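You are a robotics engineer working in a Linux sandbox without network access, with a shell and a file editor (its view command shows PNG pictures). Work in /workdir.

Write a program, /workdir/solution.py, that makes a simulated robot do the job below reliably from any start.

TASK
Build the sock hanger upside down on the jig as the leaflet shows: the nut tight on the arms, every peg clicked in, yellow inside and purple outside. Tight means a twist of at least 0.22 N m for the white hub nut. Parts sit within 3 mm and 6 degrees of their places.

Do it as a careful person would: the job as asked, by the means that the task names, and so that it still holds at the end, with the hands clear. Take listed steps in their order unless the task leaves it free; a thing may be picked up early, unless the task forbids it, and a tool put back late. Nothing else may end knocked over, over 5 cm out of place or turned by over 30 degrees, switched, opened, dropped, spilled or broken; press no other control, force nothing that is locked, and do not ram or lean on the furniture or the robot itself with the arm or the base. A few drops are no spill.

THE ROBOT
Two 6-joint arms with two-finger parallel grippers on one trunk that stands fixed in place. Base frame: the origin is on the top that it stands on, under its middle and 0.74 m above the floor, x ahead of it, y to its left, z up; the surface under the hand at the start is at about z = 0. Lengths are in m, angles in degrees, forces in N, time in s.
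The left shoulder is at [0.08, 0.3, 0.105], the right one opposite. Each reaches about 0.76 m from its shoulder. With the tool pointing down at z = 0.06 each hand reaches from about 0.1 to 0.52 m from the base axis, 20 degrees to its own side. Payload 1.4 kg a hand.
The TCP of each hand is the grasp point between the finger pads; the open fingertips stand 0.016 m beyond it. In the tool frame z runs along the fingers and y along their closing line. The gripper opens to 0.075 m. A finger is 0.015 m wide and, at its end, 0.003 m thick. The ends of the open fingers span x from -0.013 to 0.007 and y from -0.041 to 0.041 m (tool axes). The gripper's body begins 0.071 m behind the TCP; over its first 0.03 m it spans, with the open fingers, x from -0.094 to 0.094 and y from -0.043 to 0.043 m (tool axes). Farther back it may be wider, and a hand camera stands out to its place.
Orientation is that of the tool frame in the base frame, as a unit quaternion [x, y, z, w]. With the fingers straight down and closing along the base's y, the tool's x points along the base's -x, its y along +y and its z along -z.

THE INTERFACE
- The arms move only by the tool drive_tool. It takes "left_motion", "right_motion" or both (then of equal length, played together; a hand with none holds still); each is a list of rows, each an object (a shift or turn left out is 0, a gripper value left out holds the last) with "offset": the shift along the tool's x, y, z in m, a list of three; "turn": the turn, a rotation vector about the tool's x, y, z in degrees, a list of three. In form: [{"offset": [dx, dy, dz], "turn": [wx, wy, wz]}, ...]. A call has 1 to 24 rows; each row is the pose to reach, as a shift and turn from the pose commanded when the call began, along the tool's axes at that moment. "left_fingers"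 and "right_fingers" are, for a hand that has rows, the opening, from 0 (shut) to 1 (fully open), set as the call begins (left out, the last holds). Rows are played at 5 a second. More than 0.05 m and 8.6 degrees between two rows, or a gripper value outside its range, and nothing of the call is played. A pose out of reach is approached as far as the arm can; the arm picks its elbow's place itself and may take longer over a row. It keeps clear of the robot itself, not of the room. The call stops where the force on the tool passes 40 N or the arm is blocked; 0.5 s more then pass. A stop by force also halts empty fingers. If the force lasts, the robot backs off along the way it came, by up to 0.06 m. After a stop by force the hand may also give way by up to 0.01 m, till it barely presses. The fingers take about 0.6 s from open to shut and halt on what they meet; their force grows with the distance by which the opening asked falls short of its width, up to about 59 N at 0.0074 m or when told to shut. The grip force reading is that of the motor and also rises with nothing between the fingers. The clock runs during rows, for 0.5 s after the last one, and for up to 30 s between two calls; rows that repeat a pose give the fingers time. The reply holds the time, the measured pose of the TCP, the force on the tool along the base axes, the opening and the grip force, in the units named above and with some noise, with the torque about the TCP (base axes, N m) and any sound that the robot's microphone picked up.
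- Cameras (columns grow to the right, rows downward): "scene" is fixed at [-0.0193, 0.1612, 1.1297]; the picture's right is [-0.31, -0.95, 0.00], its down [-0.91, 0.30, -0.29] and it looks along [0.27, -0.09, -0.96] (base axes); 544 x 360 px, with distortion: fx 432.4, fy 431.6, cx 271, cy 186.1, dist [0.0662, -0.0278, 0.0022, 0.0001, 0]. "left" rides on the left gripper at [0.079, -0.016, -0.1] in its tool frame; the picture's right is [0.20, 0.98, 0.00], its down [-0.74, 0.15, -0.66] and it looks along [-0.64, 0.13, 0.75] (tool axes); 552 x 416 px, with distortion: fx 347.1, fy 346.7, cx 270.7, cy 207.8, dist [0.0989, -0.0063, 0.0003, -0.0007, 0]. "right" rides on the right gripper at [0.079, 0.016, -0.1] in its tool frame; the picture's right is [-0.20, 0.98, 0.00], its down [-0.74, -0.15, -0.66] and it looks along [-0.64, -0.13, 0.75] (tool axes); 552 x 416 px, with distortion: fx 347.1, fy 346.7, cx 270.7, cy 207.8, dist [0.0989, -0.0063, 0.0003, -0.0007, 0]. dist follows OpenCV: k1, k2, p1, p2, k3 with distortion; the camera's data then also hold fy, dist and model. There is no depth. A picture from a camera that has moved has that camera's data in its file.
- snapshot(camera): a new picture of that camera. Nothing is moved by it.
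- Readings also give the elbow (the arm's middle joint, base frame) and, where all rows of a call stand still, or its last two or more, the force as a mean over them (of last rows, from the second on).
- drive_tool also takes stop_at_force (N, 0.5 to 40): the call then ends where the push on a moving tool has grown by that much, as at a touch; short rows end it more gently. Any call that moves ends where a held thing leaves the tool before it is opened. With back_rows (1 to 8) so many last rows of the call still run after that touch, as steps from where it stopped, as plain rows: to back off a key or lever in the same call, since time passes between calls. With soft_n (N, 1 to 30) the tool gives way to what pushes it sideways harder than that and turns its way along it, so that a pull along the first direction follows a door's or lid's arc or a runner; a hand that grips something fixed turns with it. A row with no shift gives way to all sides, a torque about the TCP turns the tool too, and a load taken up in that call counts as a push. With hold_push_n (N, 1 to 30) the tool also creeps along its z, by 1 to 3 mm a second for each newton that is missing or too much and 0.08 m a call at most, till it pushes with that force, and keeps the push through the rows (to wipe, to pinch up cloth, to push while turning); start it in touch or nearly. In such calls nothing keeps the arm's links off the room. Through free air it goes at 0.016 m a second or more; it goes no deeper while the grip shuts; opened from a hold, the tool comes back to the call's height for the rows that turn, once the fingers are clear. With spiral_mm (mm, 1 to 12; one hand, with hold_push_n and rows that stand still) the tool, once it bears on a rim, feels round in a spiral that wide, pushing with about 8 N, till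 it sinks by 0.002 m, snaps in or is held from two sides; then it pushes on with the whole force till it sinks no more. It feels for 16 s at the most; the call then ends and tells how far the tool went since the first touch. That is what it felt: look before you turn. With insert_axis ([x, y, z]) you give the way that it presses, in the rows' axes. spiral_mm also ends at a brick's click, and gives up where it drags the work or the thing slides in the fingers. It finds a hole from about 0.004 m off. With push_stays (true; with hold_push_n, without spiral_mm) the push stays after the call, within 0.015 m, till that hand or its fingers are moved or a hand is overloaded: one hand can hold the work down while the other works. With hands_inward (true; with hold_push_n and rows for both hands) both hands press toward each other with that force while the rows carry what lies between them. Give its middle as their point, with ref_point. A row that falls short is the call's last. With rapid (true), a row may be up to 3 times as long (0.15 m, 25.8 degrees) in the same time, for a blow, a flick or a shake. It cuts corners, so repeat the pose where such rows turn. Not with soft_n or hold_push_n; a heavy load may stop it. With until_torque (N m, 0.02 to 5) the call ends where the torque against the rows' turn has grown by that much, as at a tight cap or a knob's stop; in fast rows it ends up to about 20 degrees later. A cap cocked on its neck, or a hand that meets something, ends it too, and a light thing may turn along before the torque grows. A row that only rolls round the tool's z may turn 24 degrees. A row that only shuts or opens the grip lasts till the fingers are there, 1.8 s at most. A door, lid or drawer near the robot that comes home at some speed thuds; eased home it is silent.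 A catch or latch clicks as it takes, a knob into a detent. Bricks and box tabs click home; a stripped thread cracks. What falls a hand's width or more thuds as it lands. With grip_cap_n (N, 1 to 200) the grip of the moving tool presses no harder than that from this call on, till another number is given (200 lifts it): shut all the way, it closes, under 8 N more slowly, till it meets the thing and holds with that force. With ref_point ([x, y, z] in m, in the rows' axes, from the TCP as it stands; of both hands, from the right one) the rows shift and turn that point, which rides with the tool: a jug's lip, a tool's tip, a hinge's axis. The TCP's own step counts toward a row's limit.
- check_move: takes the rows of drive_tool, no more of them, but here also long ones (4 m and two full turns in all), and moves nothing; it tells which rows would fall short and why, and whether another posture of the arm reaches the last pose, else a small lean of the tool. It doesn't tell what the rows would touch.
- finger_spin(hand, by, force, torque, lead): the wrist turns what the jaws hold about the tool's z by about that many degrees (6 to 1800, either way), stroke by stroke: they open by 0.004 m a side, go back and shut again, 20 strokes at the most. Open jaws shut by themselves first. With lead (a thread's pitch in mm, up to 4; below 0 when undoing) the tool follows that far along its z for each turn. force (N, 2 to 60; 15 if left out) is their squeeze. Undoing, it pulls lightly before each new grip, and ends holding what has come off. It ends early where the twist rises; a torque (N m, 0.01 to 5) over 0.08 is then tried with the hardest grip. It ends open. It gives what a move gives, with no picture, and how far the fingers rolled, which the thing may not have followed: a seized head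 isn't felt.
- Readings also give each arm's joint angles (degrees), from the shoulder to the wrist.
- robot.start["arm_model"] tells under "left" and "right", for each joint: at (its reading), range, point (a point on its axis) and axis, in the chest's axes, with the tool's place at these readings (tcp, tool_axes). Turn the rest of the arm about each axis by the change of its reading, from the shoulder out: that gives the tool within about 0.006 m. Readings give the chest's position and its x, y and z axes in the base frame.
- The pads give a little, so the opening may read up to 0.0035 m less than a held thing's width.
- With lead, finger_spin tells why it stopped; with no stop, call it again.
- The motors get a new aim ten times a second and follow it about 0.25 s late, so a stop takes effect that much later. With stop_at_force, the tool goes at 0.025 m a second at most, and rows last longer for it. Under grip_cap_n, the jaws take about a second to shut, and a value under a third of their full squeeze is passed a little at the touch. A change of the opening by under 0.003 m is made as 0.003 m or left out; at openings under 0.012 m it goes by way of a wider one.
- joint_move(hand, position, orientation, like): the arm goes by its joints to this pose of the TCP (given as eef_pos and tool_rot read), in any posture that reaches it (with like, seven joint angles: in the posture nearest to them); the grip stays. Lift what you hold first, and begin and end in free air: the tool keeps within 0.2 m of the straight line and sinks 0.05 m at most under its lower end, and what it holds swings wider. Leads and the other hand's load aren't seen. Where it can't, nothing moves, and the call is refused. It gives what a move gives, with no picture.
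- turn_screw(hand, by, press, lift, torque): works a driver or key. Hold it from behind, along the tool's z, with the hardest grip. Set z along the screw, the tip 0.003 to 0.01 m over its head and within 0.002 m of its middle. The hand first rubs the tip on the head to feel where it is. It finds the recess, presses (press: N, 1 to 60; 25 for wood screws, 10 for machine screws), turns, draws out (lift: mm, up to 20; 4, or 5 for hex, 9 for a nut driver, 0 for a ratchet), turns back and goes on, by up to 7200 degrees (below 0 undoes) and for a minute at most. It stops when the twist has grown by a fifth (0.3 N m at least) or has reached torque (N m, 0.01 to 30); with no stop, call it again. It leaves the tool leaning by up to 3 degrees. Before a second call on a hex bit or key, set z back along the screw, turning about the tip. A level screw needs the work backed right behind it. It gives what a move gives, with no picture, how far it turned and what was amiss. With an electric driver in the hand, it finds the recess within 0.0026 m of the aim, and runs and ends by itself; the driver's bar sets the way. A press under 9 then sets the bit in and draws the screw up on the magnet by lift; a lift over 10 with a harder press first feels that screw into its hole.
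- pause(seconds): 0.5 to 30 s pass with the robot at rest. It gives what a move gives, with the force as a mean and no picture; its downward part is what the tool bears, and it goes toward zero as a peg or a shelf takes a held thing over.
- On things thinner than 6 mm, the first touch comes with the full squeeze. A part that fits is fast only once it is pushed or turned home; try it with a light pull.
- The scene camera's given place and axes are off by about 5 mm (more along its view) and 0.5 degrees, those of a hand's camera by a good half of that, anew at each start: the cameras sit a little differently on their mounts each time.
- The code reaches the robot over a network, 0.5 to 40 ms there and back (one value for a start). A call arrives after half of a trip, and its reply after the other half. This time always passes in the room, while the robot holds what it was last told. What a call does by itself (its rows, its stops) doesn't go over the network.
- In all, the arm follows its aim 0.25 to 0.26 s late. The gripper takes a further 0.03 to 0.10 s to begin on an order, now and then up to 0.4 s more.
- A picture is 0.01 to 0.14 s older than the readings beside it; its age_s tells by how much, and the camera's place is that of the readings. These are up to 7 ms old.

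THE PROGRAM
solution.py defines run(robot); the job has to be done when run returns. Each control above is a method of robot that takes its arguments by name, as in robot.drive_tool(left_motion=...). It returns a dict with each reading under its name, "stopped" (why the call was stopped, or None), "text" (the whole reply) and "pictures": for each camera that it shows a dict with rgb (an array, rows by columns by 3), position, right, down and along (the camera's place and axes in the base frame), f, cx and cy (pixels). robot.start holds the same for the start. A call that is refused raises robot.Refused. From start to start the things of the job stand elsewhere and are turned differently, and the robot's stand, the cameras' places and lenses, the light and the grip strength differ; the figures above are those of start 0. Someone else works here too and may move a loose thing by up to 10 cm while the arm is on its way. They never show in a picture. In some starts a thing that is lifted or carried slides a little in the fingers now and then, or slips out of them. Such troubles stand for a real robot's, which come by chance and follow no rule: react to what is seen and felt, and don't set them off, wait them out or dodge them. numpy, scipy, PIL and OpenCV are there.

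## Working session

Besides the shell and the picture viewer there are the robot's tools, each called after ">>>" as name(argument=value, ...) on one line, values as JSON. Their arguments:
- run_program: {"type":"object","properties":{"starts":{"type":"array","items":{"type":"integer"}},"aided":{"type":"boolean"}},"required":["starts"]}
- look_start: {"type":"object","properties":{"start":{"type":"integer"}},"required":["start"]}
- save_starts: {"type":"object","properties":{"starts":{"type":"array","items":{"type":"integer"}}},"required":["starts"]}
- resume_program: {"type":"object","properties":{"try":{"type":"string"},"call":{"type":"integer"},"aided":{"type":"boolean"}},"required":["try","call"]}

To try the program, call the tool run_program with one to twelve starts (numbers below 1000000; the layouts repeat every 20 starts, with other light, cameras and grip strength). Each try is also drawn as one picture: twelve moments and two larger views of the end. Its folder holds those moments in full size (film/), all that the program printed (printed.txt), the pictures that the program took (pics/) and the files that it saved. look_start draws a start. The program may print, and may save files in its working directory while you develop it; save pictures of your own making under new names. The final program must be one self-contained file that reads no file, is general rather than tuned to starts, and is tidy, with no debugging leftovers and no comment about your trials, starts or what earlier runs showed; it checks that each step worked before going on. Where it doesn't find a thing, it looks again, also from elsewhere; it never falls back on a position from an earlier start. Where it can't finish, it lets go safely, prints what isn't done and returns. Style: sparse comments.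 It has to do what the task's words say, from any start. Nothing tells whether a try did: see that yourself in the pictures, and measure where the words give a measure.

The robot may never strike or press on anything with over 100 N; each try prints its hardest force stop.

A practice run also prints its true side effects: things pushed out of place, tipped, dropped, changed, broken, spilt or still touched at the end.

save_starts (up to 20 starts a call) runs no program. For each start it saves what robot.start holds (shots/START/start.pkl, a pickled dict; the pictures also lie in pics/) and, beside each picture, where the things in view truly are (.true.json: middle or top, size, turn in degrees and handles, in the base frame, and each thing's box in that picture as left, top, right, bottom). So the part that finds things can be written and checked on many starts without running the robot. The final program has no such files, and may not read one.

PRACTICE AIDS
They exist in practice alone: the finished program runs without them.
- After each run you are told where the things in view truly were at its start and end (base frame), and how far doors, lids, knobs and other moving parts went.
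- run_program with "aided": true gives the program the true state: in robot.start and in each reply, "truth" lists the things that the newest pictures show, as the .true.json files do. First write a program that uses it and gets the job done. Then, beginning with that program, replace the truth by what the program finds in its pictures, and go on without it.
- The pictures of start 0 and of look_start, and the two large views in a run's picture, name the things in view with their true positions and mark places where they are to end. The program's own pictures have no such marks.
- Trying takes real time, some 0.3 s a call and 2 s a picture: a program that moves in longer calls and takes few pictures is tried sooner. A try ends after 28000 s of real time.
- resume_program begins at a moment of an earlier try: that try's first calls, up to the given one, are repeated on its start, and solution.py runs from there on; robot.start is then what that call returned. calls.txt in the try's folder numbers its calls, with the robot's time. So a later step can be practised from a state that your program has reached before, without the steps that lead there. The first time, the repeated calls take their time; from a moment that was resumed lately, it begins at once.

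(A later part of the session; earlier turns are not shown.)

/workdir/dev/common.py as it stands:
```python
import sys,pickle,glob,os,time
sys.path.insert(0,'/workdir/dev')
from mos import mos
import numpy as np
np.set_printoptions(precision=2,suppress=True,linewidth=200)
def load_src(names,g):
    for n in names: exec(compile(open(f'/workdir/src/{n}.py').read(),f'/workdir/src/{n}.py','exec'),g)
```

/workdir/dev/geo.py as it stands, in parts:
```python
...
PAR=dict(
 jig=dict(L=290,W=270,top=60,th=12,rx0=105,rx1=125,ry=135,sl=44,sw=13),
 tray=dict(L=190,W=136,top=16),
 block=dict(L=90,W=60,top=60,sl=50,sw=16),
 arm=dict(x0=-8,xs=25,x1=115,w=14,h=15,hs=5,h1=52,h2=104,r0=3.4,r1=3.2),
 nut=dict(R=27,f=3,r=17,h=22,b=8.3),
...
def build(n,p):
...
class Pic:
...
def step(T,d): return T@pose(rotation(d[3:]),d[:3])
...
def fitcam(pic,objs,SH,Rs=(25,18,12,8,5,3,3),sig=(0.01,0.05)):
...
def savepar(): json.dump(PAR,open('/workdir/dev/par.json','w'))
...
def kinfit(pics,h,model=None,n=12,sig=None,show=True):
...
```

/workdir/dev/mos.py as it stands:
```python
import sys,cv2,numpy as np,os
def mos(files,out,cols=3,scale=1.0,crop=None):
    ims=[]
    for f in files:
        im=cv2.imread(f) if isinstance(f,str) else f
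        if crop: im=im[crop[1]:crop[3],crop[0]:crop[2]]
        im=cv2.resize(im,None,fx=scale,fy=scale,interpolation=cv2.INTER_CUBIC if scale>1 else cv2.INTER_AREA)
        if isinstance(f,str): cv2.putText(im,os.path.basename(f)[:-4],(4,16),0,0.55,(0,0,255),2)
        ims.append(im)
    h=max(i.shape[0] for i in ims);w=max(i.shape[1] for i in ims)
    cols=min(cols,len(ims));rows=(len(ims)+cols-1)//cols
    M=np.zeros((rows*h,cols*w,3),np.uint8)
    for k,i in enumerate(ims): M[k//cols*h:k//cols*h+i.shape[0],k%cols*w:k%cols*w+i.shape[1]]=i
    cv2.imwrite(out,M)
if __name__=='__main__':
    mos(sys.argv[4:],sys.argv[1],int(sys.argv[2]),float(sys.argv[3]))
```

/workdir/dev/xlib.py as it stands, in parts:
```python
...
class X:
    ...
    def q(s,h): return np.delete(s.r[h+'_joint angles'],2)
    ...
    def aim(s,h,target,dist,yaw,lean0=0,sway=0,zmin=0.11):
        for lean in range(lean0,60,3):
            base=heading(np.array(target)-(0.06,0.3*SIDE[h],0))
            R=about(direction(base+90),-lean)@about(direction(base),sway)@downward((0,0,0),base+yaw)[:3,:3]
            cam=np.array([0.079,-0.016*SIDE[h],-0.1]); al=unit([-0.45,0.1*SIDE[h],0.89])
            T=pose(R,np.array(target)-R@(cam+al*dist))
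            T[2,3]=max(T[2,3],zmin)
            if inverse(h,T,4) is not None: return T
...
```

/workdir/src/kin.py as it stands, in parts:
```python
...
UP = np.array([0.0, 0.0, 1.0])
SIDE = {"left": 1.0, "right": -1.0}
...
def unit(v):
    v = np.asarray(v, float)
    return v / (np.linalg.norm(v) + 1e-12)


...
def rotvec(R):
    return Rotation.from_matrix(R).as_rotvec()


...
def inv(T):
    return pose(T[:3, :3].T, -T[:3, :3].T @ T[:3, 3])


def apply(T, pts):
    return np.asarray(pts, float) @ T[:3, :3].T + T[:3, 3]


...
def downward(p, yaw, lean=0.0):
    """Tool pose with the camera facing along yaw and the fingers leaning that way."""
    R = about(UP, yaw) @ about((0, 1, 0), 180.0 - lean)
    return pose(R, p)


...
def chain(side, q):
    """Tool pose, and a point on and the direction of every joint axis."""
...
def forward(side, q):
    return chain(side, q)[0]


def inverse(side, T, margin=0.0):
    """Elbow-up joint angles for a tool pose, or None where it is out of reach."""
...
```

View /workdir/v/a.png

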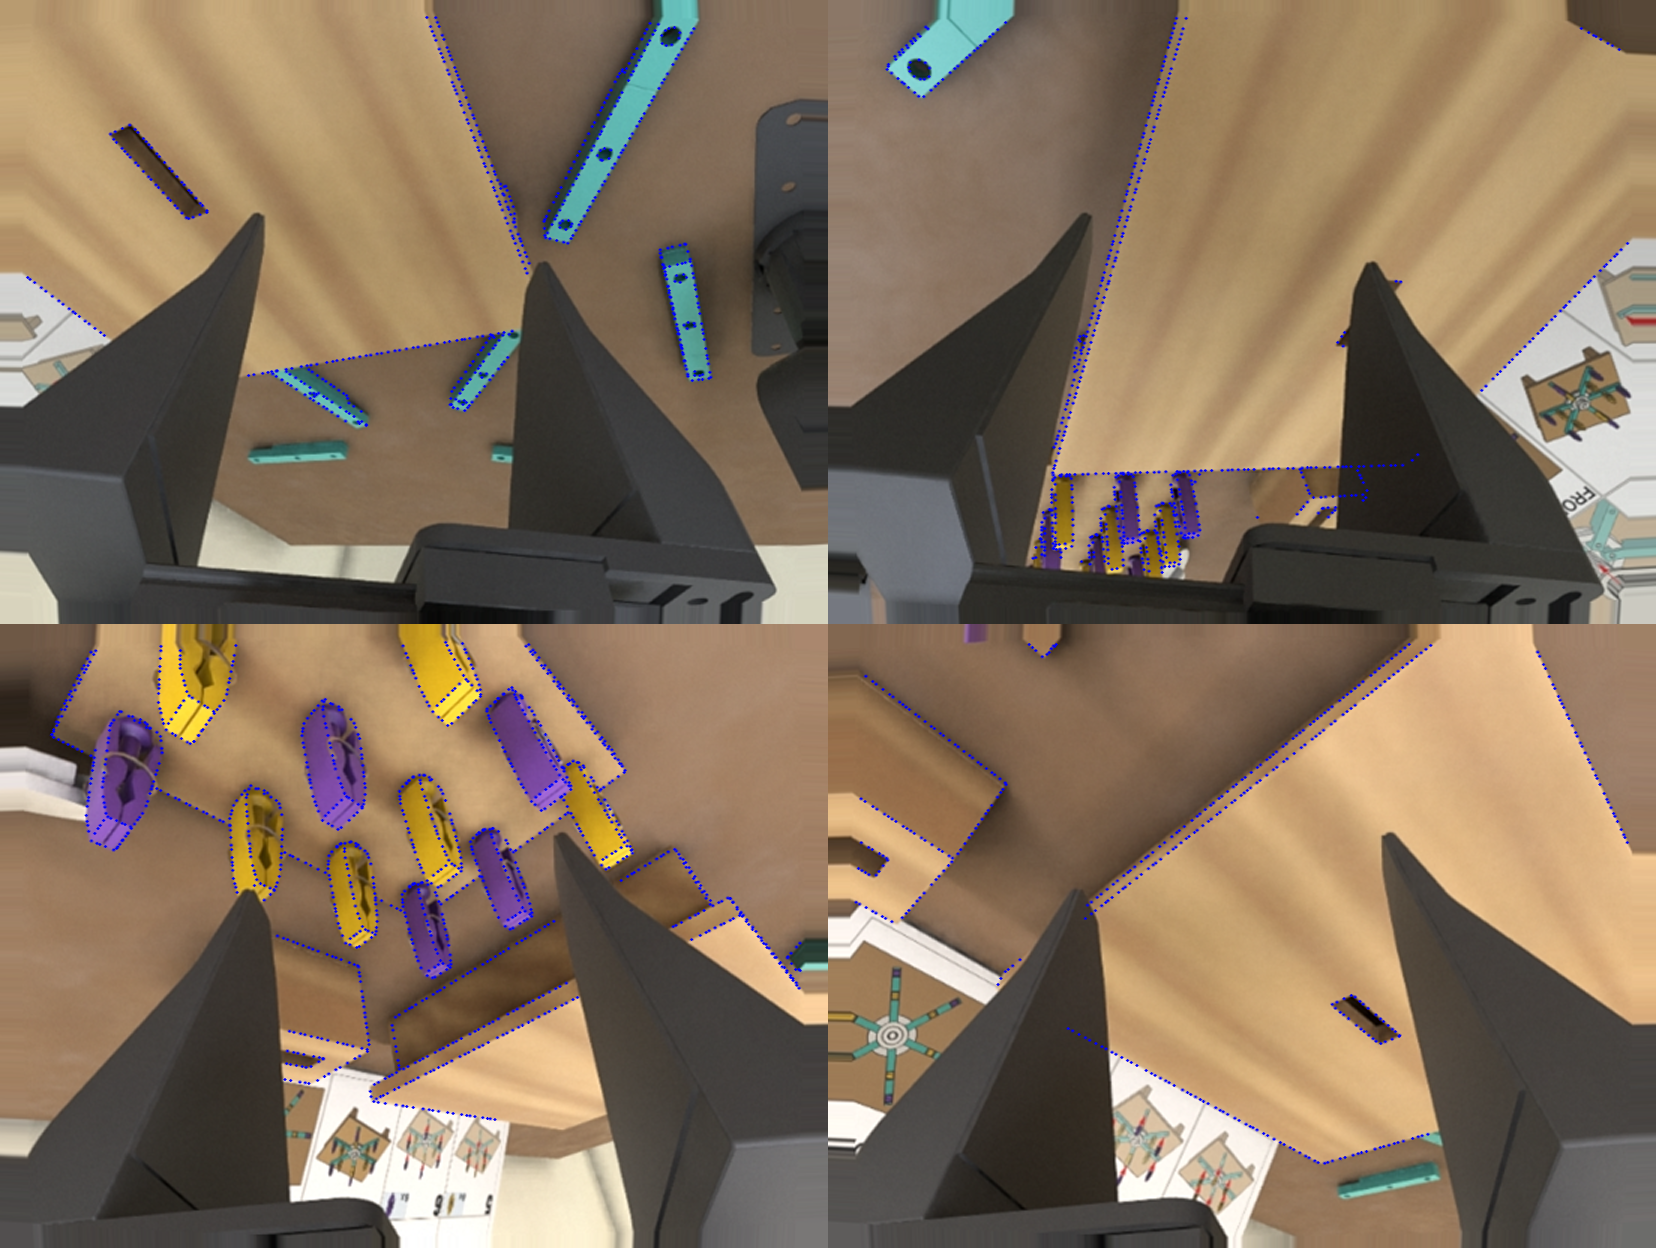

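```bash
cd /workdir; cat > dev/c3.py <<'E'
from geo import *
PAR['jig'].update(L=290,W=270,top=70,th=12,rx1=120,ry=125,sl=47.2,sw=13.1);PAR['tray'].update(L=190,W=132,top=16);PAR['block'].update(L=90,W=60,top=64,sl=52,sw=16);savepar()
SH={n:build(n,PAR[n]) for n in PAR}
scenes=pickle.load(open('dev/scenes.pkl','rb')); out=[]
for st,(pics,objs,_) in zip((7,15,10),scenes):
    L=pickle.load(open(f'runs/005_start{st}/log.pkl','rb'))
    for k,(n,T) in enumerate(objs):
        if n=='peg': T[2,3]=0.016; T[:2,3]=T[:2,3].round(3)
        if k<3: T[:2,3]=(T[:2,3]*200).round()/200
    for h in SIDE:
        ps=[p for p in pics if p.h==h]; m,_=kinfit(ps,h,show=False)
        M=np.mean([inv(forward(h,p.q))@p.C0 for p in ps],0); U,_,V=np.linalg.svd(M[:3,:3]); M[:3,:3]=U@V
        print('mount scatter',np.std([(inv(forward(h,p.q))@p.C0)[:3,3] for p in ps],0)*1e3)
        for e in L:
            if e['kind']=='snap' and e['h']==h and e['tag'] in('cal','step','wait'):
                p=Pic(e['pic']); p.q=np.delete(e['r'][h+'_joint angles'],2); p.C=m(p); sc=fitcam(p,objs,SH,(8,5,3,2,2),(0.004,0.015))
                out.append(dict(st=st,h=h,tag=e['tag'],q=inverse(h,p.C0@inv(M)),qr=p.q,C0=p.C0,C=p.C,H=p.H,sc=sc,M=M))
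pickle.dump(out,open('dev/cams.pkl','wb'))
E
time python3 dev/c3.py; cat > dev/c4.py <<'E'
from geo import *
D=pickle.load(open('dev/cams.pkl','rb'))
class O: pass
for st in (7,15,10):
  for h in SIDE:
    ps=[]
    for d in D:
        if d['st']==st and d['h']==h: o=O(); o.__dict__=d; ps.append(o)
    m,s=kinfit([p for p in ps if p.tag=='cal'],h); th=s.x
    M=step(ps[0].M,np.r_[th[6:9]*1e-3,np.radians(th[9:12])])
    if (st,h) in ((7,'right'),):
      last=ps[0].q
      for p in ps[:13]+ps[24::2]:
        print(p.tag,round(p.sc,2),(np.sqrt(np.diag(np.linalg.inv(p.H))[:3].sum())*1e3).round(1),p.q.round(0),(p.q-last).round(1),inverse(h,p.C@inv(M),-9)-p.q-th[:6]); last=p.q
    for tag in ('cal','step'):
        print('   ',tag,np.std([inverse(h,p.C@inv(M),-9)-p.q for p in ps if p.tag==tag and np.sqrt(np.diag(np.linalg.inv(p.H))[:3].sum())<0.0015],0))
E
python3 dev/c4.py
```

```text
mount scatter [0.19 0.23 0.16]
mount scatter [0.43 0.38 0.17]
mount scatter [0.22 0.19 0.2 ]
mount scatter [0.42 0.37 0.18]
mount scatter [0.28 0.27 0.23]
mount scatter [0.56 0.41 0.24]
left [-0.44  0.8  -0.25  0.99 -0.2   0.8   0.78  2.36 -0.99 -0.09 -0.08 -0.12] med 0.41
    cal [0.24 0.26 0.26 0.16 0.17 0.21]
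    step [0.2  0.03 0.04 0.06 0.16 0.21]
right [-0.94  1.12 -1.02  1.95 -0.3   0.98 -2.54 -0.33  5.35 -0.   -0.02  0.07] med 0.58
cal 0.74 0.4 [ 20. -14. 106.  83.  87.  -1.] [0. 0. 0. 0. 0. 0.] [-0.17  0.16  0.07 -0.36 -0.11 -0.02]
cal 0.75 0.2 [ 13. -15. 116.  71.  76. -44.] [ -7.3  -0.8  10.5 -12.7 -11.  -42.4] [-0.02  0.35 -0.12 -0.15 -0.23 -0.06]
cal 0.78 0.3 [ 16. -32. 121.  75.  84. -76.] [  2.6 -17.2   4.9   4.8   7.1 -32.4] [-0.2   0.18  0.47 -0.71 -0.37 -0.15]
cal 0.75 0.3 [ 42. -24. 125.  70. 103. -79.] [26.8  8.2  3.8 -5.3 19.1 -2.9] [-0.75 -0.27  0.69 -0.78 -0.17 -0.67]
cal 0.76 0.4 [ 10. -17. 110.  82.  79. -62.] [-32.2   6.6 -14.5  11.9 -23.5  17. ] [ 0.15  0.32 -0.12 -0.26 -0.21  0.01]
cal 0.82 0.3 [ 29.  -4. 108.  76.  95.  -8.] [19.  13.3 -2.2 -6.4 16.1 54.1] [-0.31  0.09 -0.13 -0.22 -0.14 -0.15]
cal 0.79 0.4 [ 27.  -8. 104.  82.  93.  20.] [-2.4 -3.8 -3.9  6.3 -1.8 27.5] [ 0.04  0.14 -0.04 -0.37 -0.06 -0.06]
cal 0.8 0.3 [ 19.  -1. 105.  78.  93.  47.] [-8.1  6.7  1.1 -4.2 -0.8 26.7] [ 0.29  0.33 -0.43 -0.15 -0.09  0.21]
cal 0.79 0.4 [ 17. -19. 120.  70.  93.  95.] [ -1.6 -17.7  14.9  -7.3   0.3  48.9] [-0.14  0.17  0.29 -0.63 -0.34  0.01]
cal 0.72 0.5 [ 23. -18. 112.  77.  93.  71.] [  5.5   0.7  -8.5   6.7  -0.4 -23.9] [-0.26 -0.03  0.38 -0.58 -0.18 -0.06]
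cal 0.76 0.4 [ 10. -15. 109.  81.  79.  23.] [-13.    2.7  -3.3   3.7 -13.2 -48.6] [ 0.28  0.36 -0.05 -0.3  -0.15  0.21]
cal 0.77 0.3 [ 33. -10. 111.  75. 100.  12.] [ 23.5   5.2   2.6  -5.7  20.7 -10.9] [-0.21 -0.02  0.22 -0.43 -0.08 -0.05]
cal 0.89 0.6 [54. 11. 79. 81. 99.  9.] [ 21.3  21.2 -32.7   6.3  -1.1  -3.3] [-0.   -0.6   0.75 -0.2   0.15 -0.04]
step 0.73 0.3 [ 22.  -8. 111.  72.  90.   1.] [-32.  -18.6  32.5  -9.7  -8.7  -7.9] [ 0.11  0.18 -0.1  -0.23  0.07  0.08]
step 0.73 0.3 [ 22.  -8. 111.  72.  90.   1.] [ 0.  -0.  -0.  -0.   0.1  0. ] [ 0.05  0.2  -0.11 -0.21 -0.11 -0.03]
step 0.72 0.3 [ 22.  -7. 111.  72.  90.   1.] [-0.2  0.2 -0.1 -0.1  0.  -0.2] [ 0.1   0.17 -0.11 -0.16 -0.11  0.02]
step 0.72 0.3 [ 22.  -7. 110.  72.  90.   0.] [-0.4  0.9 -0.7 -0.  -0.  -0.4] [ 0.16  0.15 -0.13 -0.15 -0.11  0.08]
step 0.72 0.3 [ 22.  -7. 110.  72.  90.   0.] [-0. -0.  0. -0. -0.  0.] [ 0.16  0.16 -0.14 -0.15 -0.11  0.09]
step 0.71 0.3 [ 22.  -7. 110.  72.  90.   0.] [ 0.2 -0.2  0.1 -0.   0.   0.1] [-0.06  0.13 -0.07 -0.17 -0.12 -0.02]
step 0.72 0.3 [ 22.  -7. 111.  72.  90.   0.] [ 0.1 -0.8  0.4  0.1 -0.   0. ] [-0.18  0.2  -0.13 -0.21 -0.12 -0.06]
step 0.74 0.3 [ 23.  -8. 111.  72.  90.   1.] [ 0.6 -0.   0.3 -0.1 -0.   0.6] [-0.12  0.19 -0.14 -0.14 -0.08  0.04]
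step 0.72 0.3 [ 23.  -7. 111.  72.  90.   1.] [ 0.4  0.1 -0.1  0.   0.   0.5] [-0.24  0.14 -0.07 -0.17 -0.13 -0.08]
step 0.73 0.3 [ 24.  -7. 111.  72.  90.   2.] [ 0.6 -0.   0.  -0.  -0.   0.6] [-0.22  0.14 -0.1  -0.15 -0.09 -0.08]
step 0.72 0.3 [ 24.  -7. 111.  72.  90.   2.] [-0.1 -0.   0.   0.  -0.  -0. ] [-0.08  0.16 -0.12 -0.16 -0.1  -0.05]
step 0.71 0.3 [ 24.  -7. 111.  72.  90.   2.] [-0.2 -0.  -0.1  0.1  0.  -0.2] [ 0.04  0.18 -0.04 -0.26 -0.12 -0.03]
step 0.72 0.3 [ 23.  -8. 111.  72.  90.   1.] [-0.9 -0.1  0.2 -0.1 -0.  -0.8] [ 0.16  0.2  -0.17 -0.12 -0.08  0.08]
step 0.73 0.3 [ 23.  -8. 111.  72.  90.   1.] [-0.1  0.  -0.   0.1  0.  -0.1] [ 0.11  0.2  -0.15 -0.16 -0.1   0.04]
step 0.73 0.3 [ 23.  -8. 111.  72.  90.   1.] [ 0.1 -0.1 -0.6  0.6  0.   0. ] [ 0.02  0.18 -0.12 -0.19 -0.11  0.02]
step 0.73 0.3 [ 23.  -8. 110.  73.  90.   1.] [-0.1 -0.  -0.9  1.1 -0.  -0.1] [ 0.12  0.18 -0.05 -0.33 -0.1   0.06]
step 0.73 0.3 [ 23.  -8. 110.  73.  90.   1.] [ 0.1  0.   0.  -0.1  0.   0. ] [ 0.04  0.17 -0.11 -0.19 -0.11 -0.  ]
step 0.73 0.3 [ 23.  -8. 110.  73.  90.   1.] [-0.1 -0.   0.5 -0.4 -0.  -0. ] [ 0.07  0.22 -0.14 -0.17 -0.13 -0.  ]
step 0.71 0.3 [ 23.  -8. 111.  72.  90.   1.] [-0.   0.1  0.6 -0.8 -0.  -0. ] [ 0.1   0.16 -0.13 -0.16 -0.11  0.03]
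    cal [0.22 0.25 0.47 0.51 0.19 0.17]
    step [0.13 0.03 0.04 0.04 0.03 0.05]
left [ 1.6   0.87 -0.05 -0.7   2.41 -4.53  0.62  2.44 -6.77 -0.13  0.11  0.14] med 0.57
    cal [0.49 0.29 0.4  0.38 0.19 0.38]
    step [0.12 0.04 0.04 0.03 0.01 0.04]
right [-1.21  0.14  0.54  0.5  -1.44  0.55  0.17 -0.23  7.53  0.18  0.15  0.15] med 0.64
    cal [0.36 0.32 0.52 0.47 0.21 0.38]
    step [0.12 0.04 0.06 0.04 0.01 0.04]
left [-1.79  0.53 -0.61  1.61 -1.97  2.87  4.4  -0.66  1.57 -0.07  0.18  0.01] med 0.47
    cal [0.32 0.19 0.28 0.28 0.16 0.35]
    step [0.12 0.03 0.04 0.02 0.02 0.04]
right [-1.13  1.47 -2.17  3.27 -0.34 -0.03 -2.03  0.41  2.73  0.06  0.25  0.31] med 0.56
    cal [0.25 0.29 0.57 0.52 0.14 0.16]
    step [0.12 0.03 0.03 0.02 0.01 0.04]
real	1m2.224s
user	1m3.115s
sys	0m0.331s
```

```bash
cd /workdir; cat > dev/c5.py <<'E'
from geo import *
from scipy.optimize import minimize
D=pickle.load(open('dev/cams.pkl','rb'))
sets=[]
for st in (7,15,10):
  for h in SIDE:
    F={};Y=[];N=[];JJ=[];play=None;k=0
    for d in D:
        if not(d['st']==st and d['h']==h): continue
        q=d['q']; play=q.copy() if play is None else np.clip(play,q-.17,q+.17); k+=1
        if d['tag']!='cal' and k%3: continue
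        T,P,A=chain(h,q); C=d['C0']; R=C[:3,:3]; c=C[:3,3]
        tw=lambda a,p:np.r_[R.T@np.cross(a,c-p)*1e3*np.pi/180,R.T@a]
        tr=lambda v:np.r_[R.T@v,0,0,0]
        J=np.array([tw(a,p) for a,p in zip(A,P)]).T; r=np.radians(q-[0,10,90,75,90,0])
        ms=[(1,(P[1]+P[2])/2,1.3),(2,(P[2]+P[3])/2,1.0),(3,P[4],0.6),(5,apply(T,(-0.035,0,-0.1)),0.8)]
        tau=np.array([sum(m*9.8*np.cross(x-P[j],-UP)@A[j] for l,x,m in ms if l>=j) for j in range(6)])
        f=dict(off=J,mt=np.eye(6)[:,:3],mr=np.eye(6)[:,3:],sin=np.hstack([J*np.sin(r),J*(np.cos(r)-1)]),sin2=np.hstack([J*np.sin(2*r),J*(np.cos(2*r)-1)]),sin3=np.hstack([J*np.sin(4*r),J*(np.cos(4*r)-1)]),lin=J*r)
        for j in range(1,6): f[f'g{j}']=J[:,j:j+1]*tau[j]
        for j in range(6): f[f'b{j}']=J[:,j:j+1]*(play-q)[j]/.17
        f['baser']=np.array([tw(np.eye(3)[i],P[0]) for i in (0,1)]).T; f['baset']=np.array([tr(v) for v in np.eye(3)]).T
        l1,l2=unit(P[2]-P[1]),unit(P[3]-P[2])
        f['len']=np.array([tr(l1),tr(l2),tr(unit(P[4]-P[3]))]).T; f['side']=np.array([tr(A[1]),tr(np.cross(A[1],UP)),tr(A[4])]).T
        f['tilt']=np.array([tw(np.cross(A[1],UP),P[1]),tw(l1,P[2]),tw(np.cross(l1,A[1]),P[2]),tw(l2,P[3]),tw(np.cross(l2,A[1]),P[3]),tw(np.cross(A[3],A[4]),P[4]),tw(np.cross(A[4],A[5]),P[4])]).T
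        E=inv(C)@d['C']; S=np.diag([1e3]*3+[57.3]*3)
        if d['sc']<0.55: continue
        for n in f: F.setdefault(n,[]).append(f[n])
        Y.append(S@np.r_[E[:3,3],rotvec(E[:3,:3])]); N.append(S@np.linalg.inv(d['H']+1e-2*np.eye(6))@S); JJ.append(J)
    from scipy.linalg import block_diag
    F={n:np.vstack(v) for n,v in F.items()}; K={n:v@v.T for n,v in F.items()}; K['meas']=block_diag(*N)
    for j in range(6): K[f'n{j}']=block_diag(*[np.outer(J[:,j],J[:,j]) for J in JJ])
    sets.append((np.concatenate(Y),K,F))
names=list(sets[0][1])
def nll(x):
    v=0;g=np.zeros(len(x))
    for y,K,F in sets:
        S=sum(np.exp(2*a)*K[n] for a,n in zip(x,names)); Si=np.linalg.inv(S); al=Si@y; v+=.5*y@al+.5*np.linalg.slogdet(S)[1]; W=Si-np.outer(al,al)
        g+=[np.exp(2*a)*(W*K[n]).sum() for a,n in zip(x,names)]
    return v,g
r=minimize(nll,np.full(len(names),-1.),jac=True,method='L-BFGS-B',bounds=[(-6,3)]*len(names))
print(r.fun,{n:round(float(np.exp(a)),3) for a,n in zip(r.x,names)})
for y,K,F in sets:
    al=np.linalg.solve(sum(np.exp(2*a)*K[n] for a,n in zip(r.x,names)),y)
    print({n:(np.exp(2*a)*F[n].T@al).round(2).tolist() for a,n in zip(r.x,names) if n in F and np.exp(a)>0.03 and n[:3] not in('sin','til','off')})
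E
time python3 dev/c5.py
```

```text
-1548.0733809056817 {'off': 1.56, 'mt': 2.893, 'mr': 0.16, 'sin': 0.01, 'sin2': 0.002, 'sin3': 0.008, 'lin': 0.019, 'g1': 0.049, 'g2': 0.013, 'g3': 0.566, 'g4': 1.276, 'g5': 0.039, 'b0': 0.127, 'b1': 0.008, 'b2': 0.002, 'b3': 0.002, 'b4': 0.03, 'b5': 0.026, 'baser': 0.676, 'baset': 4.665, 'len': 0.319, 'side': 0.623, 'tilt': 0.073, 'meas': 1.409, 'n0': 0.046, 'n1': 0.015, 'n2': 0.017, 'n3': 0.029, 'n4': 0.023, 'n5': 0.002}
{'mt': [1.07, 1.43, -0.1], 'mr': [-0.04, -0.13, -0.14], 'g1': [0.04], 'g3': [0.54], 'g4': [1.52], 'g5': [-0.0], 'b0': [0.14], 'baser': [-0.22, -1.45], 'baset': [2.93, 0.78, -0.34], 'len': [-0.06, 0.11, 0.03], 'side': [-0.04, 0.17, 1.1]}
{'mt': [-2.83, 1.66, 3.24], 'mr': [0.06, -0.02, 0.04], 'g1': [0.04], 'g3': [0.53], 'g4': [1.12], 'g5': [-0.0], 'b0': [0.12], 'baser': [0.06, -0.92], 'baset': [9.85, -1.29, -2.23], 'len': [0.08, 0.12, -0.04], 'side': [0.44, -0.46, -0.13]}
{'mt': [0.82, 1.69, -4.97], 'mr': [-0.07, 0.08, 0.14], 'g1': [0.05], 'g3': [0.34], 'g4': [1.18], 'g5': [-0.0], 'b0': [0.13], 'baser': [-0.03, -0.8], 'baset': [0.44, -5.72, -2.12], 'len': [0.13, 0.11, -0.01], 'side': [-0.65, 0.21, 0.06]}
{'mt': [0.53, -0.13, 7.95], 'mr': [0.22, 0.09, 0.1], 'g1': [0.05], 'g3': [0.51], 'g4': [0.89], 'g5': [0.0], 'b0': [0.13], 'baser': [-0.11, -0.98], 'baset': [5.27, -4.66, -0.89], 'len': [-0.35, 0.33, 0.11], 'side': [0.41, 0.14, -0.28]}
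{'mt': [4.48, 0.14, 0.49], 'mr': [-0.03, 0.16, 0.04], 'g1': [0.06], 'g3': [0.48], 'g4': [1.4], 'g5': [-0.0], 'b0': [0.13], 'baser': [0.25, -0.5], 'baset': [5.81, 5.97, 0.39], 'len': [0.15, 0.29, -0.0], 'side': [0.08, 0.83, 0.38]}
{'mt': [-2.31, 2.18, 0.6], 'mr': [0.12, 0.24, 0.25], 'g1': [0.04], 'g3': [0.81], 'g4': [1.27], 'g5': [-0.0], 'b0': [0.11], 'baser': [0.02, -0.63], 'baset': [10.18, -2.95, -1.44], 'len': [-0.16, 0.31, -0.12], 'side': [0.14, -0.18, -0.26]}
real	0m7.826s
user	0m15.295s
sys	0m0.175s
```

```bash
cd /workdir; cat > dev/x3.py <<'E'
def main(x):
    for h in SIDE: x.jm(h,downward((0.35,0.3*SIDE[h],0.17),0,15))
    x.tag='grip'
    x.go('left',downward((0.28,0.10,0.2),-90,45))
    for yaw,f in ((0,1),(0,0),(45,0.2),(90,0.0),(90,0.2),(90,1),(130,1),(-45,1),(-70,1)):
        x.go('right',downward((0.26,-0.10,0.12),yaw,0),f=f,hold=3); x.snap('left')
    x.go('left',downward((0.27,-0.02,0.15),-90,45))
    for yaw,f in ((-45,0.1),(0,0.0),(45,0.2),(90,0.0),(90,0.2)):
        x.go('right',downward((0.26,-0.13,0.11),yaw,0),f=f,hold=3); x.snap('left')
    x.go('left',downward((0.28,0.10,0.2),-90,45))
    x.go('left',downward((0.35,0.3,0.17),0,15))
    x.tag='hub'
    for yaw in (0,-45,-90,0,45,90):
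        x.go('right',x.aim('right',(0.524,-0.078,0.04),0.2,yaw),f=1); x.snap('right')
    x.tag='nut'
    for yaw in (90,0,-90):
        x.go('right',x.aim('right',(0.528,-0.29,0.01),0.2,yaw,zmin=0.10)); x.snap('right')
    x.go('right',downward((0.35,-0.3,0.17),0,15))
    x.tag='leaf'
    for y in (0.26,0.16,0.06,-0.02):
        x.go('left',downward((0.54,y,0.2),-12,48)); x.snap('left')
    for y in (0.0,0.06,0.16,0.26):
        x.go('left',downward((0.50,y,0.13),-12,36)); x.snap('left')
    x.go('left',downward((0.35,0.3,0.17),0,15)); x.snap('left')
    x.go('left',downward((0.25,0.12,0.25),-10,40)); x.snap('left')
    x.go('left',downward((0.5,0.55,0.16),-60,30)); x.snap('left')
    x.snap('scene')
E
cat src/kin.py dev/xlib.py dev/x3.py > solution.py; python3 - <<'E'
exec(open('/workdir/solution.py').read())
class Y(X):
    def __init__(s): s.cmd={}
    def jm(s,h,T): pass
    def go(s,h,T,**k):
        if T is None or inverse(h,T) is None: print('bad',h,T)
    def snap(s,h): pass
main(Y())
E
```

```text
bad left [[-0.43  0.87  0.25  0.5 ]
 [ 0.75  0.5  -0.43  0.55]
 [-0.5   0.   -0.87  0.16]
 [ 0.    0.    0.    1.  ]]
```

```bash
cd /workdir; sed -i 's/downward((0.5,0.55,0.16),-60,30)/downward((0.45,0.5,0.15),-25,30)/' dev/x3.py; cat src/kin.py dev/xlib.py dev/x3.py > solution.py
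```

```text
(no output)
```

>>> run_program(starts=[7], aided=true)

```text
start 7: the program ran to its end; ended at 87 s after 77 calls; force stops 0; side effects: none; picture: runs/006_start7/film.png
truly, at the start (base frame, m): hanger hub middle [0.524, -0.078, 0.041], turned -130.0 degrees; hanger arm middle [0.191, 0.523, 0.008], turned 95.0 degrees; hanger arm middle [0.319, 0.293, 0.008], turned 23.0 degrees; hanger arm middle [0.156, 0.066, 0.008], turned 64.0 degrees; hanger arm middle [0.242, 0.44, 0.008], turned -75.0 degrees; hanger arm middle [0.389, 0.437, 0.008], turned -82.0 degrees; hanger arm middle [0.482, 0.346, 0.008], turned 0.0 degrees; white hub nut middle [0.528, -0.29, 0.011], turned -3.0 degrees; yellow hanger peg middle [0.227, -0.14, 0.037], turned -90.0 degrees; yellow hanger peg middle [0.275, -0.19, 0.037], turned -90.0 degrees; yellow hanger peg middle [0.227, -0.24, 0.037], turned -90.0 degrees; yellow hanger peg middle [0.275, -0.29, 0.037], turned -90.0 degrees; yellow hanger peg middle [0.323, -0.19, 0.037], turned -90.0 degrees; yellow hanger peg middle [0.323, -0.24, 0.037], turned -90.0 degrees; purple hanger peg middle [0.227, -0.19, 0.037], turned -90.0 degrees; purple hanger peg middle [0.227, -0.29, 0.037], turned -90.0 degrees
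truly, at the end (base frame, m): hanger hub middle [0.524, -0.078, 0.041], turned -130.0 degrees; hanger arm middle [0.191, 0.523, 0.008], turned 95.0 degrees; hanger arm middle [0.319, 0.293, 0.008], turned 23.0 degrees; hanger arm middle [0.156, 0.066, 0.008], turned 64.0 degrees; hanger arm middle [0.242, 0.44, 0.008], turned -75.0 degrees; hanger arm middle [0.389, 0.437, 0.008], turned -82.0 degrees; hanger arm middle [0.482, 0.346, 0.008], turned 0.0 degrees; white hub nut middle [0.528, -0.29, 0.011], turned -3.0 degrees; yellow hanger peg middle [0.227, -0.14, 0.037], turned -90.0 degrees; yellow hanger peg middle [0.275, -0.19, 0.037], turned -90.0 degrees; yellow hanger peg middle [0.227, -0.24, 0.037], turned -90.0 degrees; yellow hanger peg middle [0.275, -0.29, 0.037], turned -90.0 degrees; yellow hanger peg middle [0.323, -0.19, 0.037], turned -90.0 degrees; yellow hanger peg middle [0.323, -0.24, 0.037], turned -90.0 degrees; purple hanger peg middle [0.227, -0.19, 0.037], turned -90.0 degrees; purple hanger peg middle [0.227, -0.29, 0.037], turned -90.0 degrees
```

```bash
cd /workdir; python3 - <<'E'
import sys; sys.path.insert(0,'dev')
from common import *
L=pickle.load(open('runs/006_start7/log.pkl','rb'))
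g=lambda t:[e['pic']['rgb'][::-1,::-1,::-1].copy() for e in L if e['kind']=='snap' and e['tag']==t]
mos([g('grip')[i] for i in (0,1,3,4,5,8,10,11,13)],'v/a.png',3,1)
mos(g('leaf')[:8]+g('hub')[0:6:2]+g('leaf')[-1:],'v/b.png',4,0.8)
E
```

```text
(no output)
```

View /workdir/v/a.png

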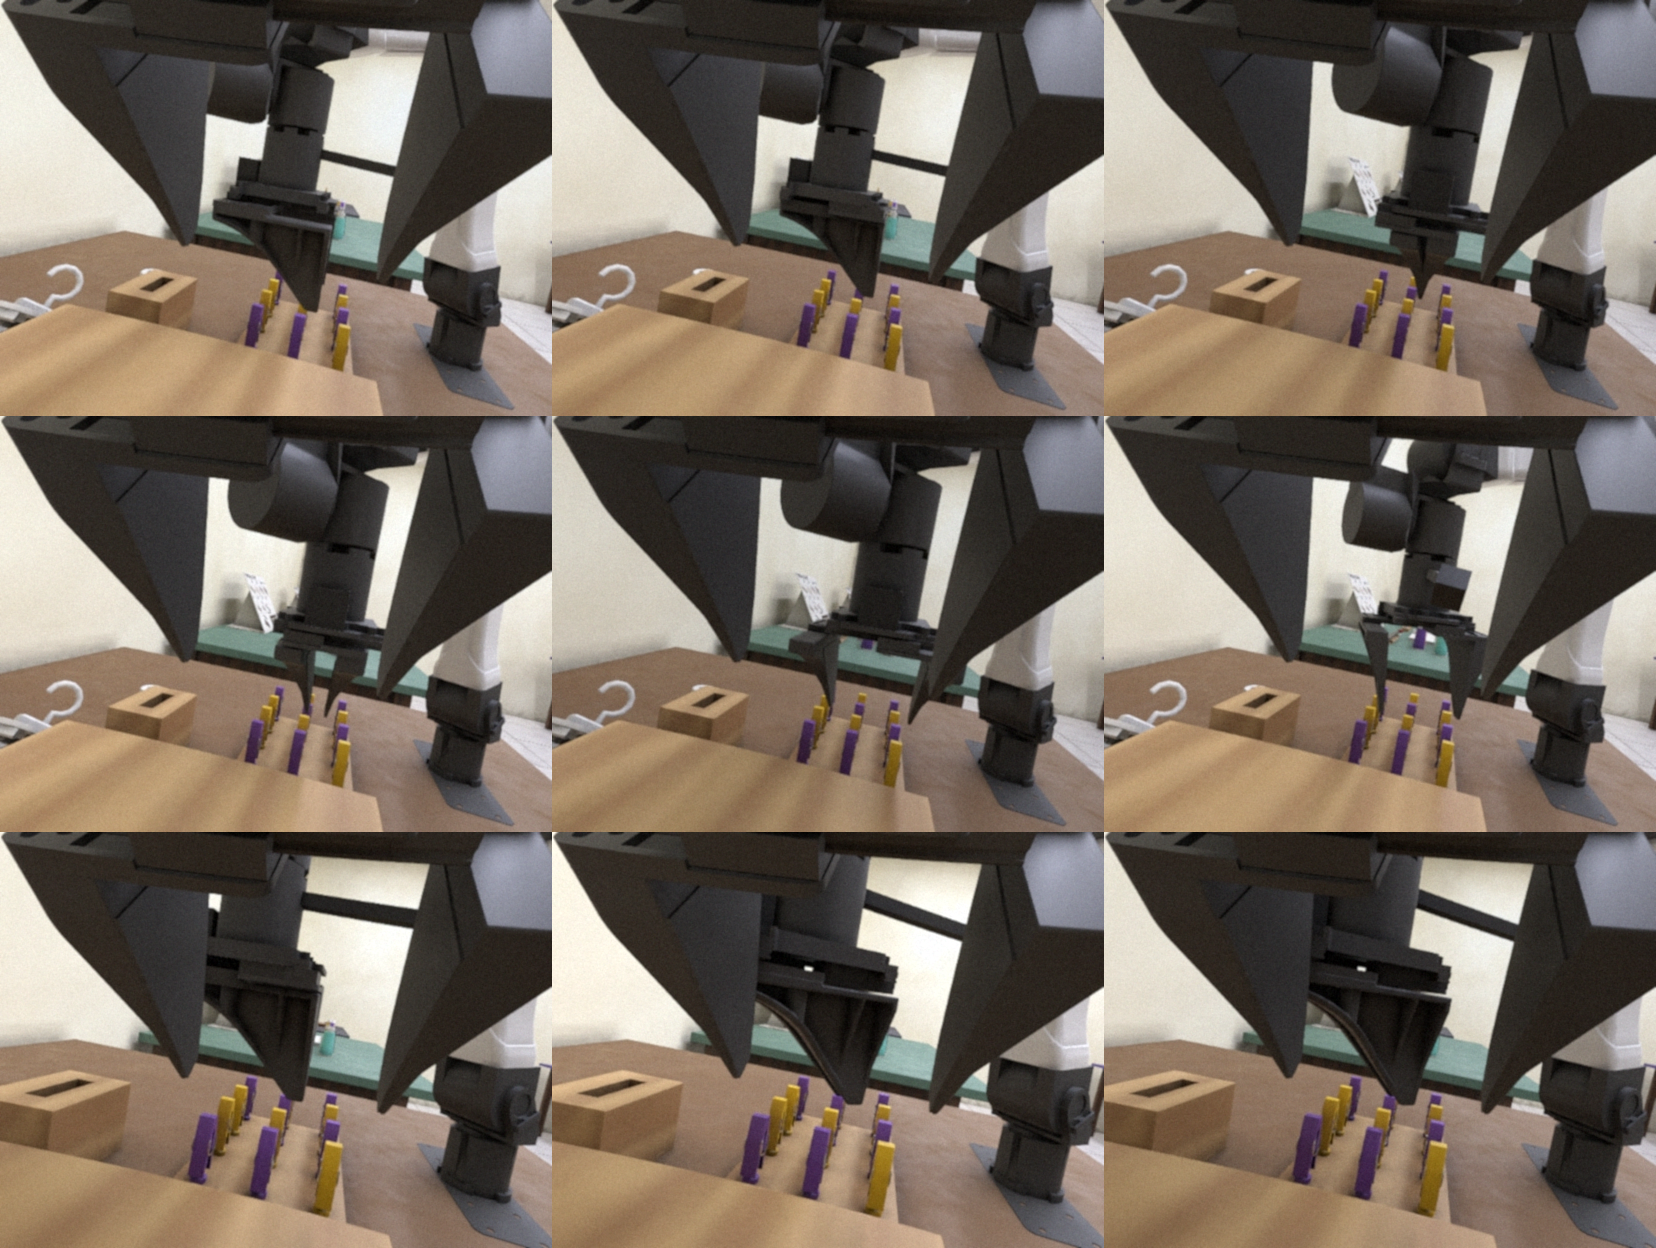

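View /workdir/v/b.png

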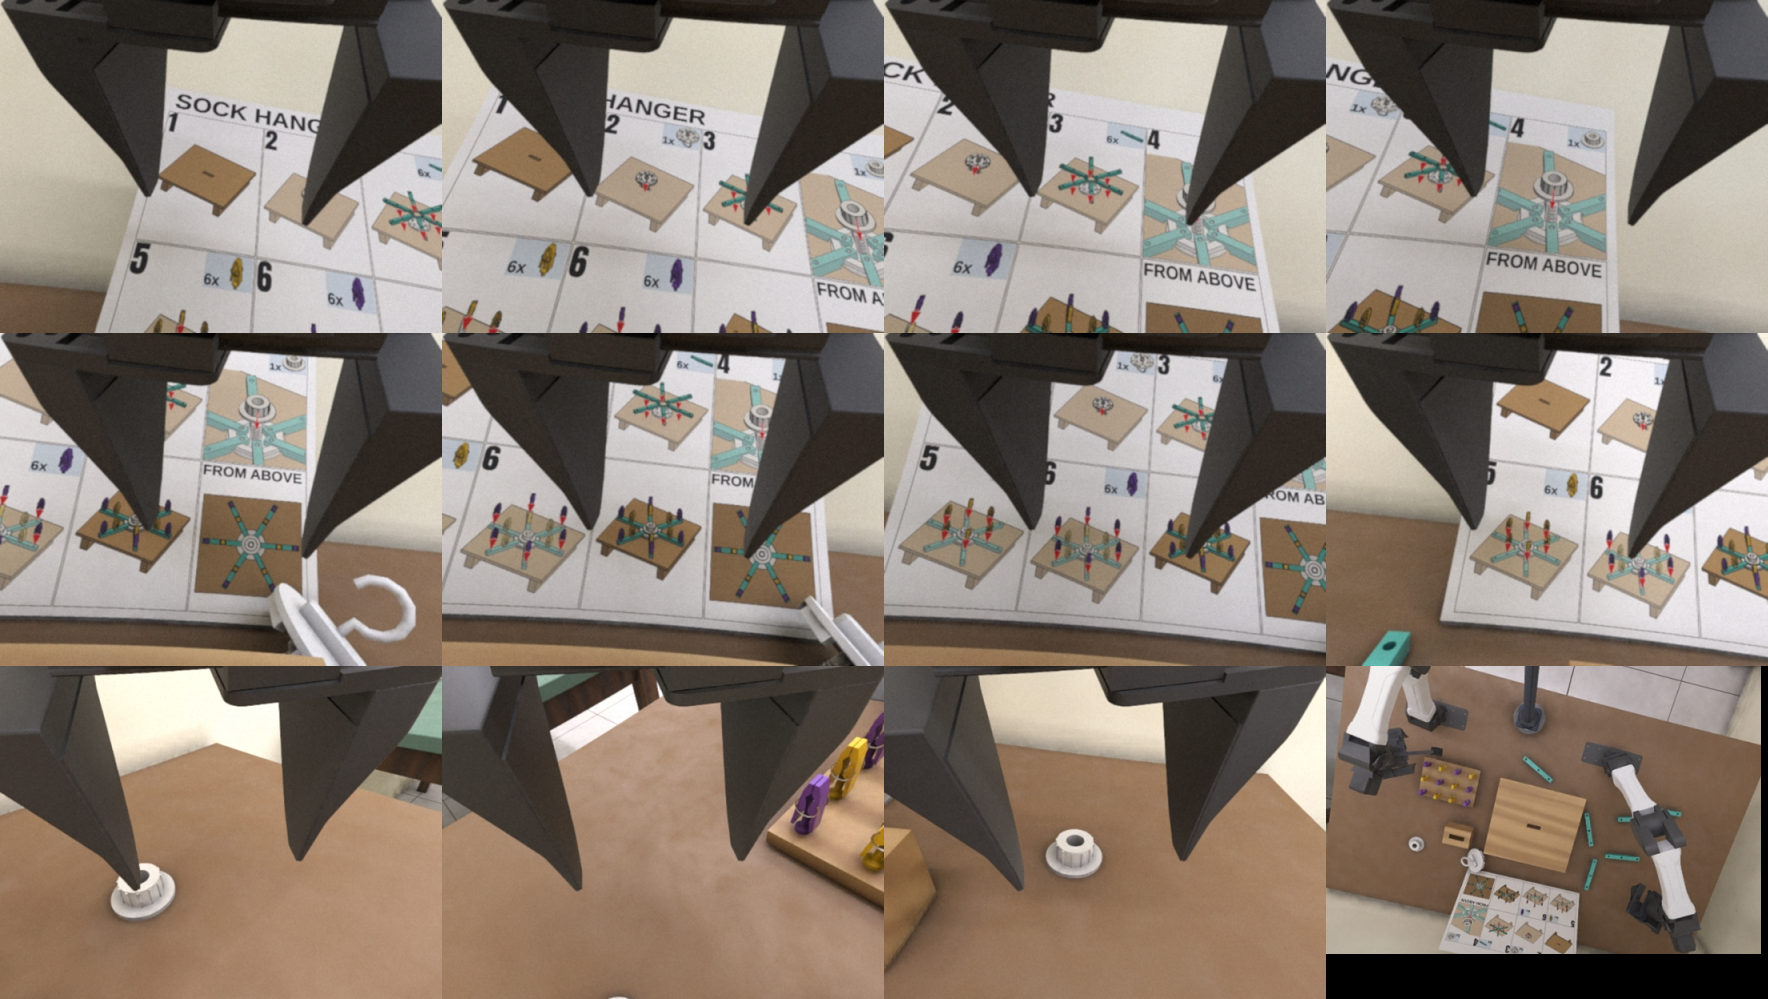

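```bash
cd /workdir; python3 - <<'E'
import sys; sys.path.insert(0,'dev')
from common import *
L=pickle.load(open('runs/006_start7/log.pkl','rb'))
base=set(L[4]['r'])|set(L[3]['r'])
for e in L[1:46]:
    if e['kind']=='move':
        h=e['h'];print(e['tag'],h,e['r']['clock'],(e['r'][h+'_eef_pos']-e['cmd'][:3,3])*1e3,{k:e['r'][k] for k in e['r'] if k not in base})
g=lambda t:[e['pic']['rgb'][::-1,::-1,::-1].copy() for e in L if e['kind']=='snap' and e['tag']==t]
a=cv2.resize(g('leaf')[4][190:340,80:400],None,fx=4,fy=4,interpolation=cv2.INTER_CUBIC)
b=cv2.resize(cv2.imread('runs/004_start3/pics/011_right.png')[50:200,400:552],None,fx=4,fy=4,interpolation=cv2.INTER_CUBIC)
cv2.imwrite('v/a.png',np.hstack([a,b]))
E
```

```text
 left 1.0 [-0.1 -1.3  2.5] {}
 right 2.0 [0.  0.4 0. ] {}
grip left 5.2 [-0.6  1.7 -1. ] {}
grip right 7.9 [ 1.7 -1.3 -0.2] {}
grip right 10.0 [ 2.3 -0.5 -0.3] {}
grip right 12.3 [ 0.  -0.2  0.4] {}
grip right 14.6 [ 0.5 -0.1 -1.5] {}
grip right 16.2 [ 0.4 -0.1 -1.4] {}
grip right 17.9 [ 0.   0.3 -1.4] {}
grip right 20.0 [ 0.8 -0.6 -0.7] {}
grip right 25.3 [ 0.5  0.6 -0.3] {}
grip right 26.1 [ 0.4  0.5 -0.3] {}
grip right 28.0 [ 0.9  0.3 -0.4] {}
grip left 29.7 [-1.4  4.7 -1.4] {}
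grip right 31.6 [3.5 2.3 0. ] {}
grip right 33.9 [ 0.4 -1.   0.4] {}
grip right 35.5 [-0.2 -0.2  0.6] {'right hand out of reach, approached as far as the arm can': 'row 5 (row 5: the arm would meet the other arm; short by 0.0 m and 3.0 degrees)'}
grip right 36.2 [-0.6  0.1  0.6] {'right hand out of reach, approached as far as the arm can': 'row 1 (row 1: the arm would meet the other arm; short by 0.001 m and 8.0 degrees)'}
grip right 37.7 [-0.3 -0.3  0.6] {}
grip left 39.5 [ 0.  -0.5 -1.6] {}
grip left 42.6 [-1.8  0.  -0.3] {}
hub right 45.1 [ -68.87 -209.2     1.25] {}
hub right 47.0 [ -62.27 -217.62   -1.6 ] {}
hub right 48.9 [ -61.58 -230.24   -0.52] {}
hub right 52.0 [ -68.07 -212.7     0.65] {}
hub right 54.0 [ -74.69 -212.62    0.55] {}Traceback (most recent call last):
  File "<stdin>", line 9, in <module>
NameError: name 'cv2' is not defined
```

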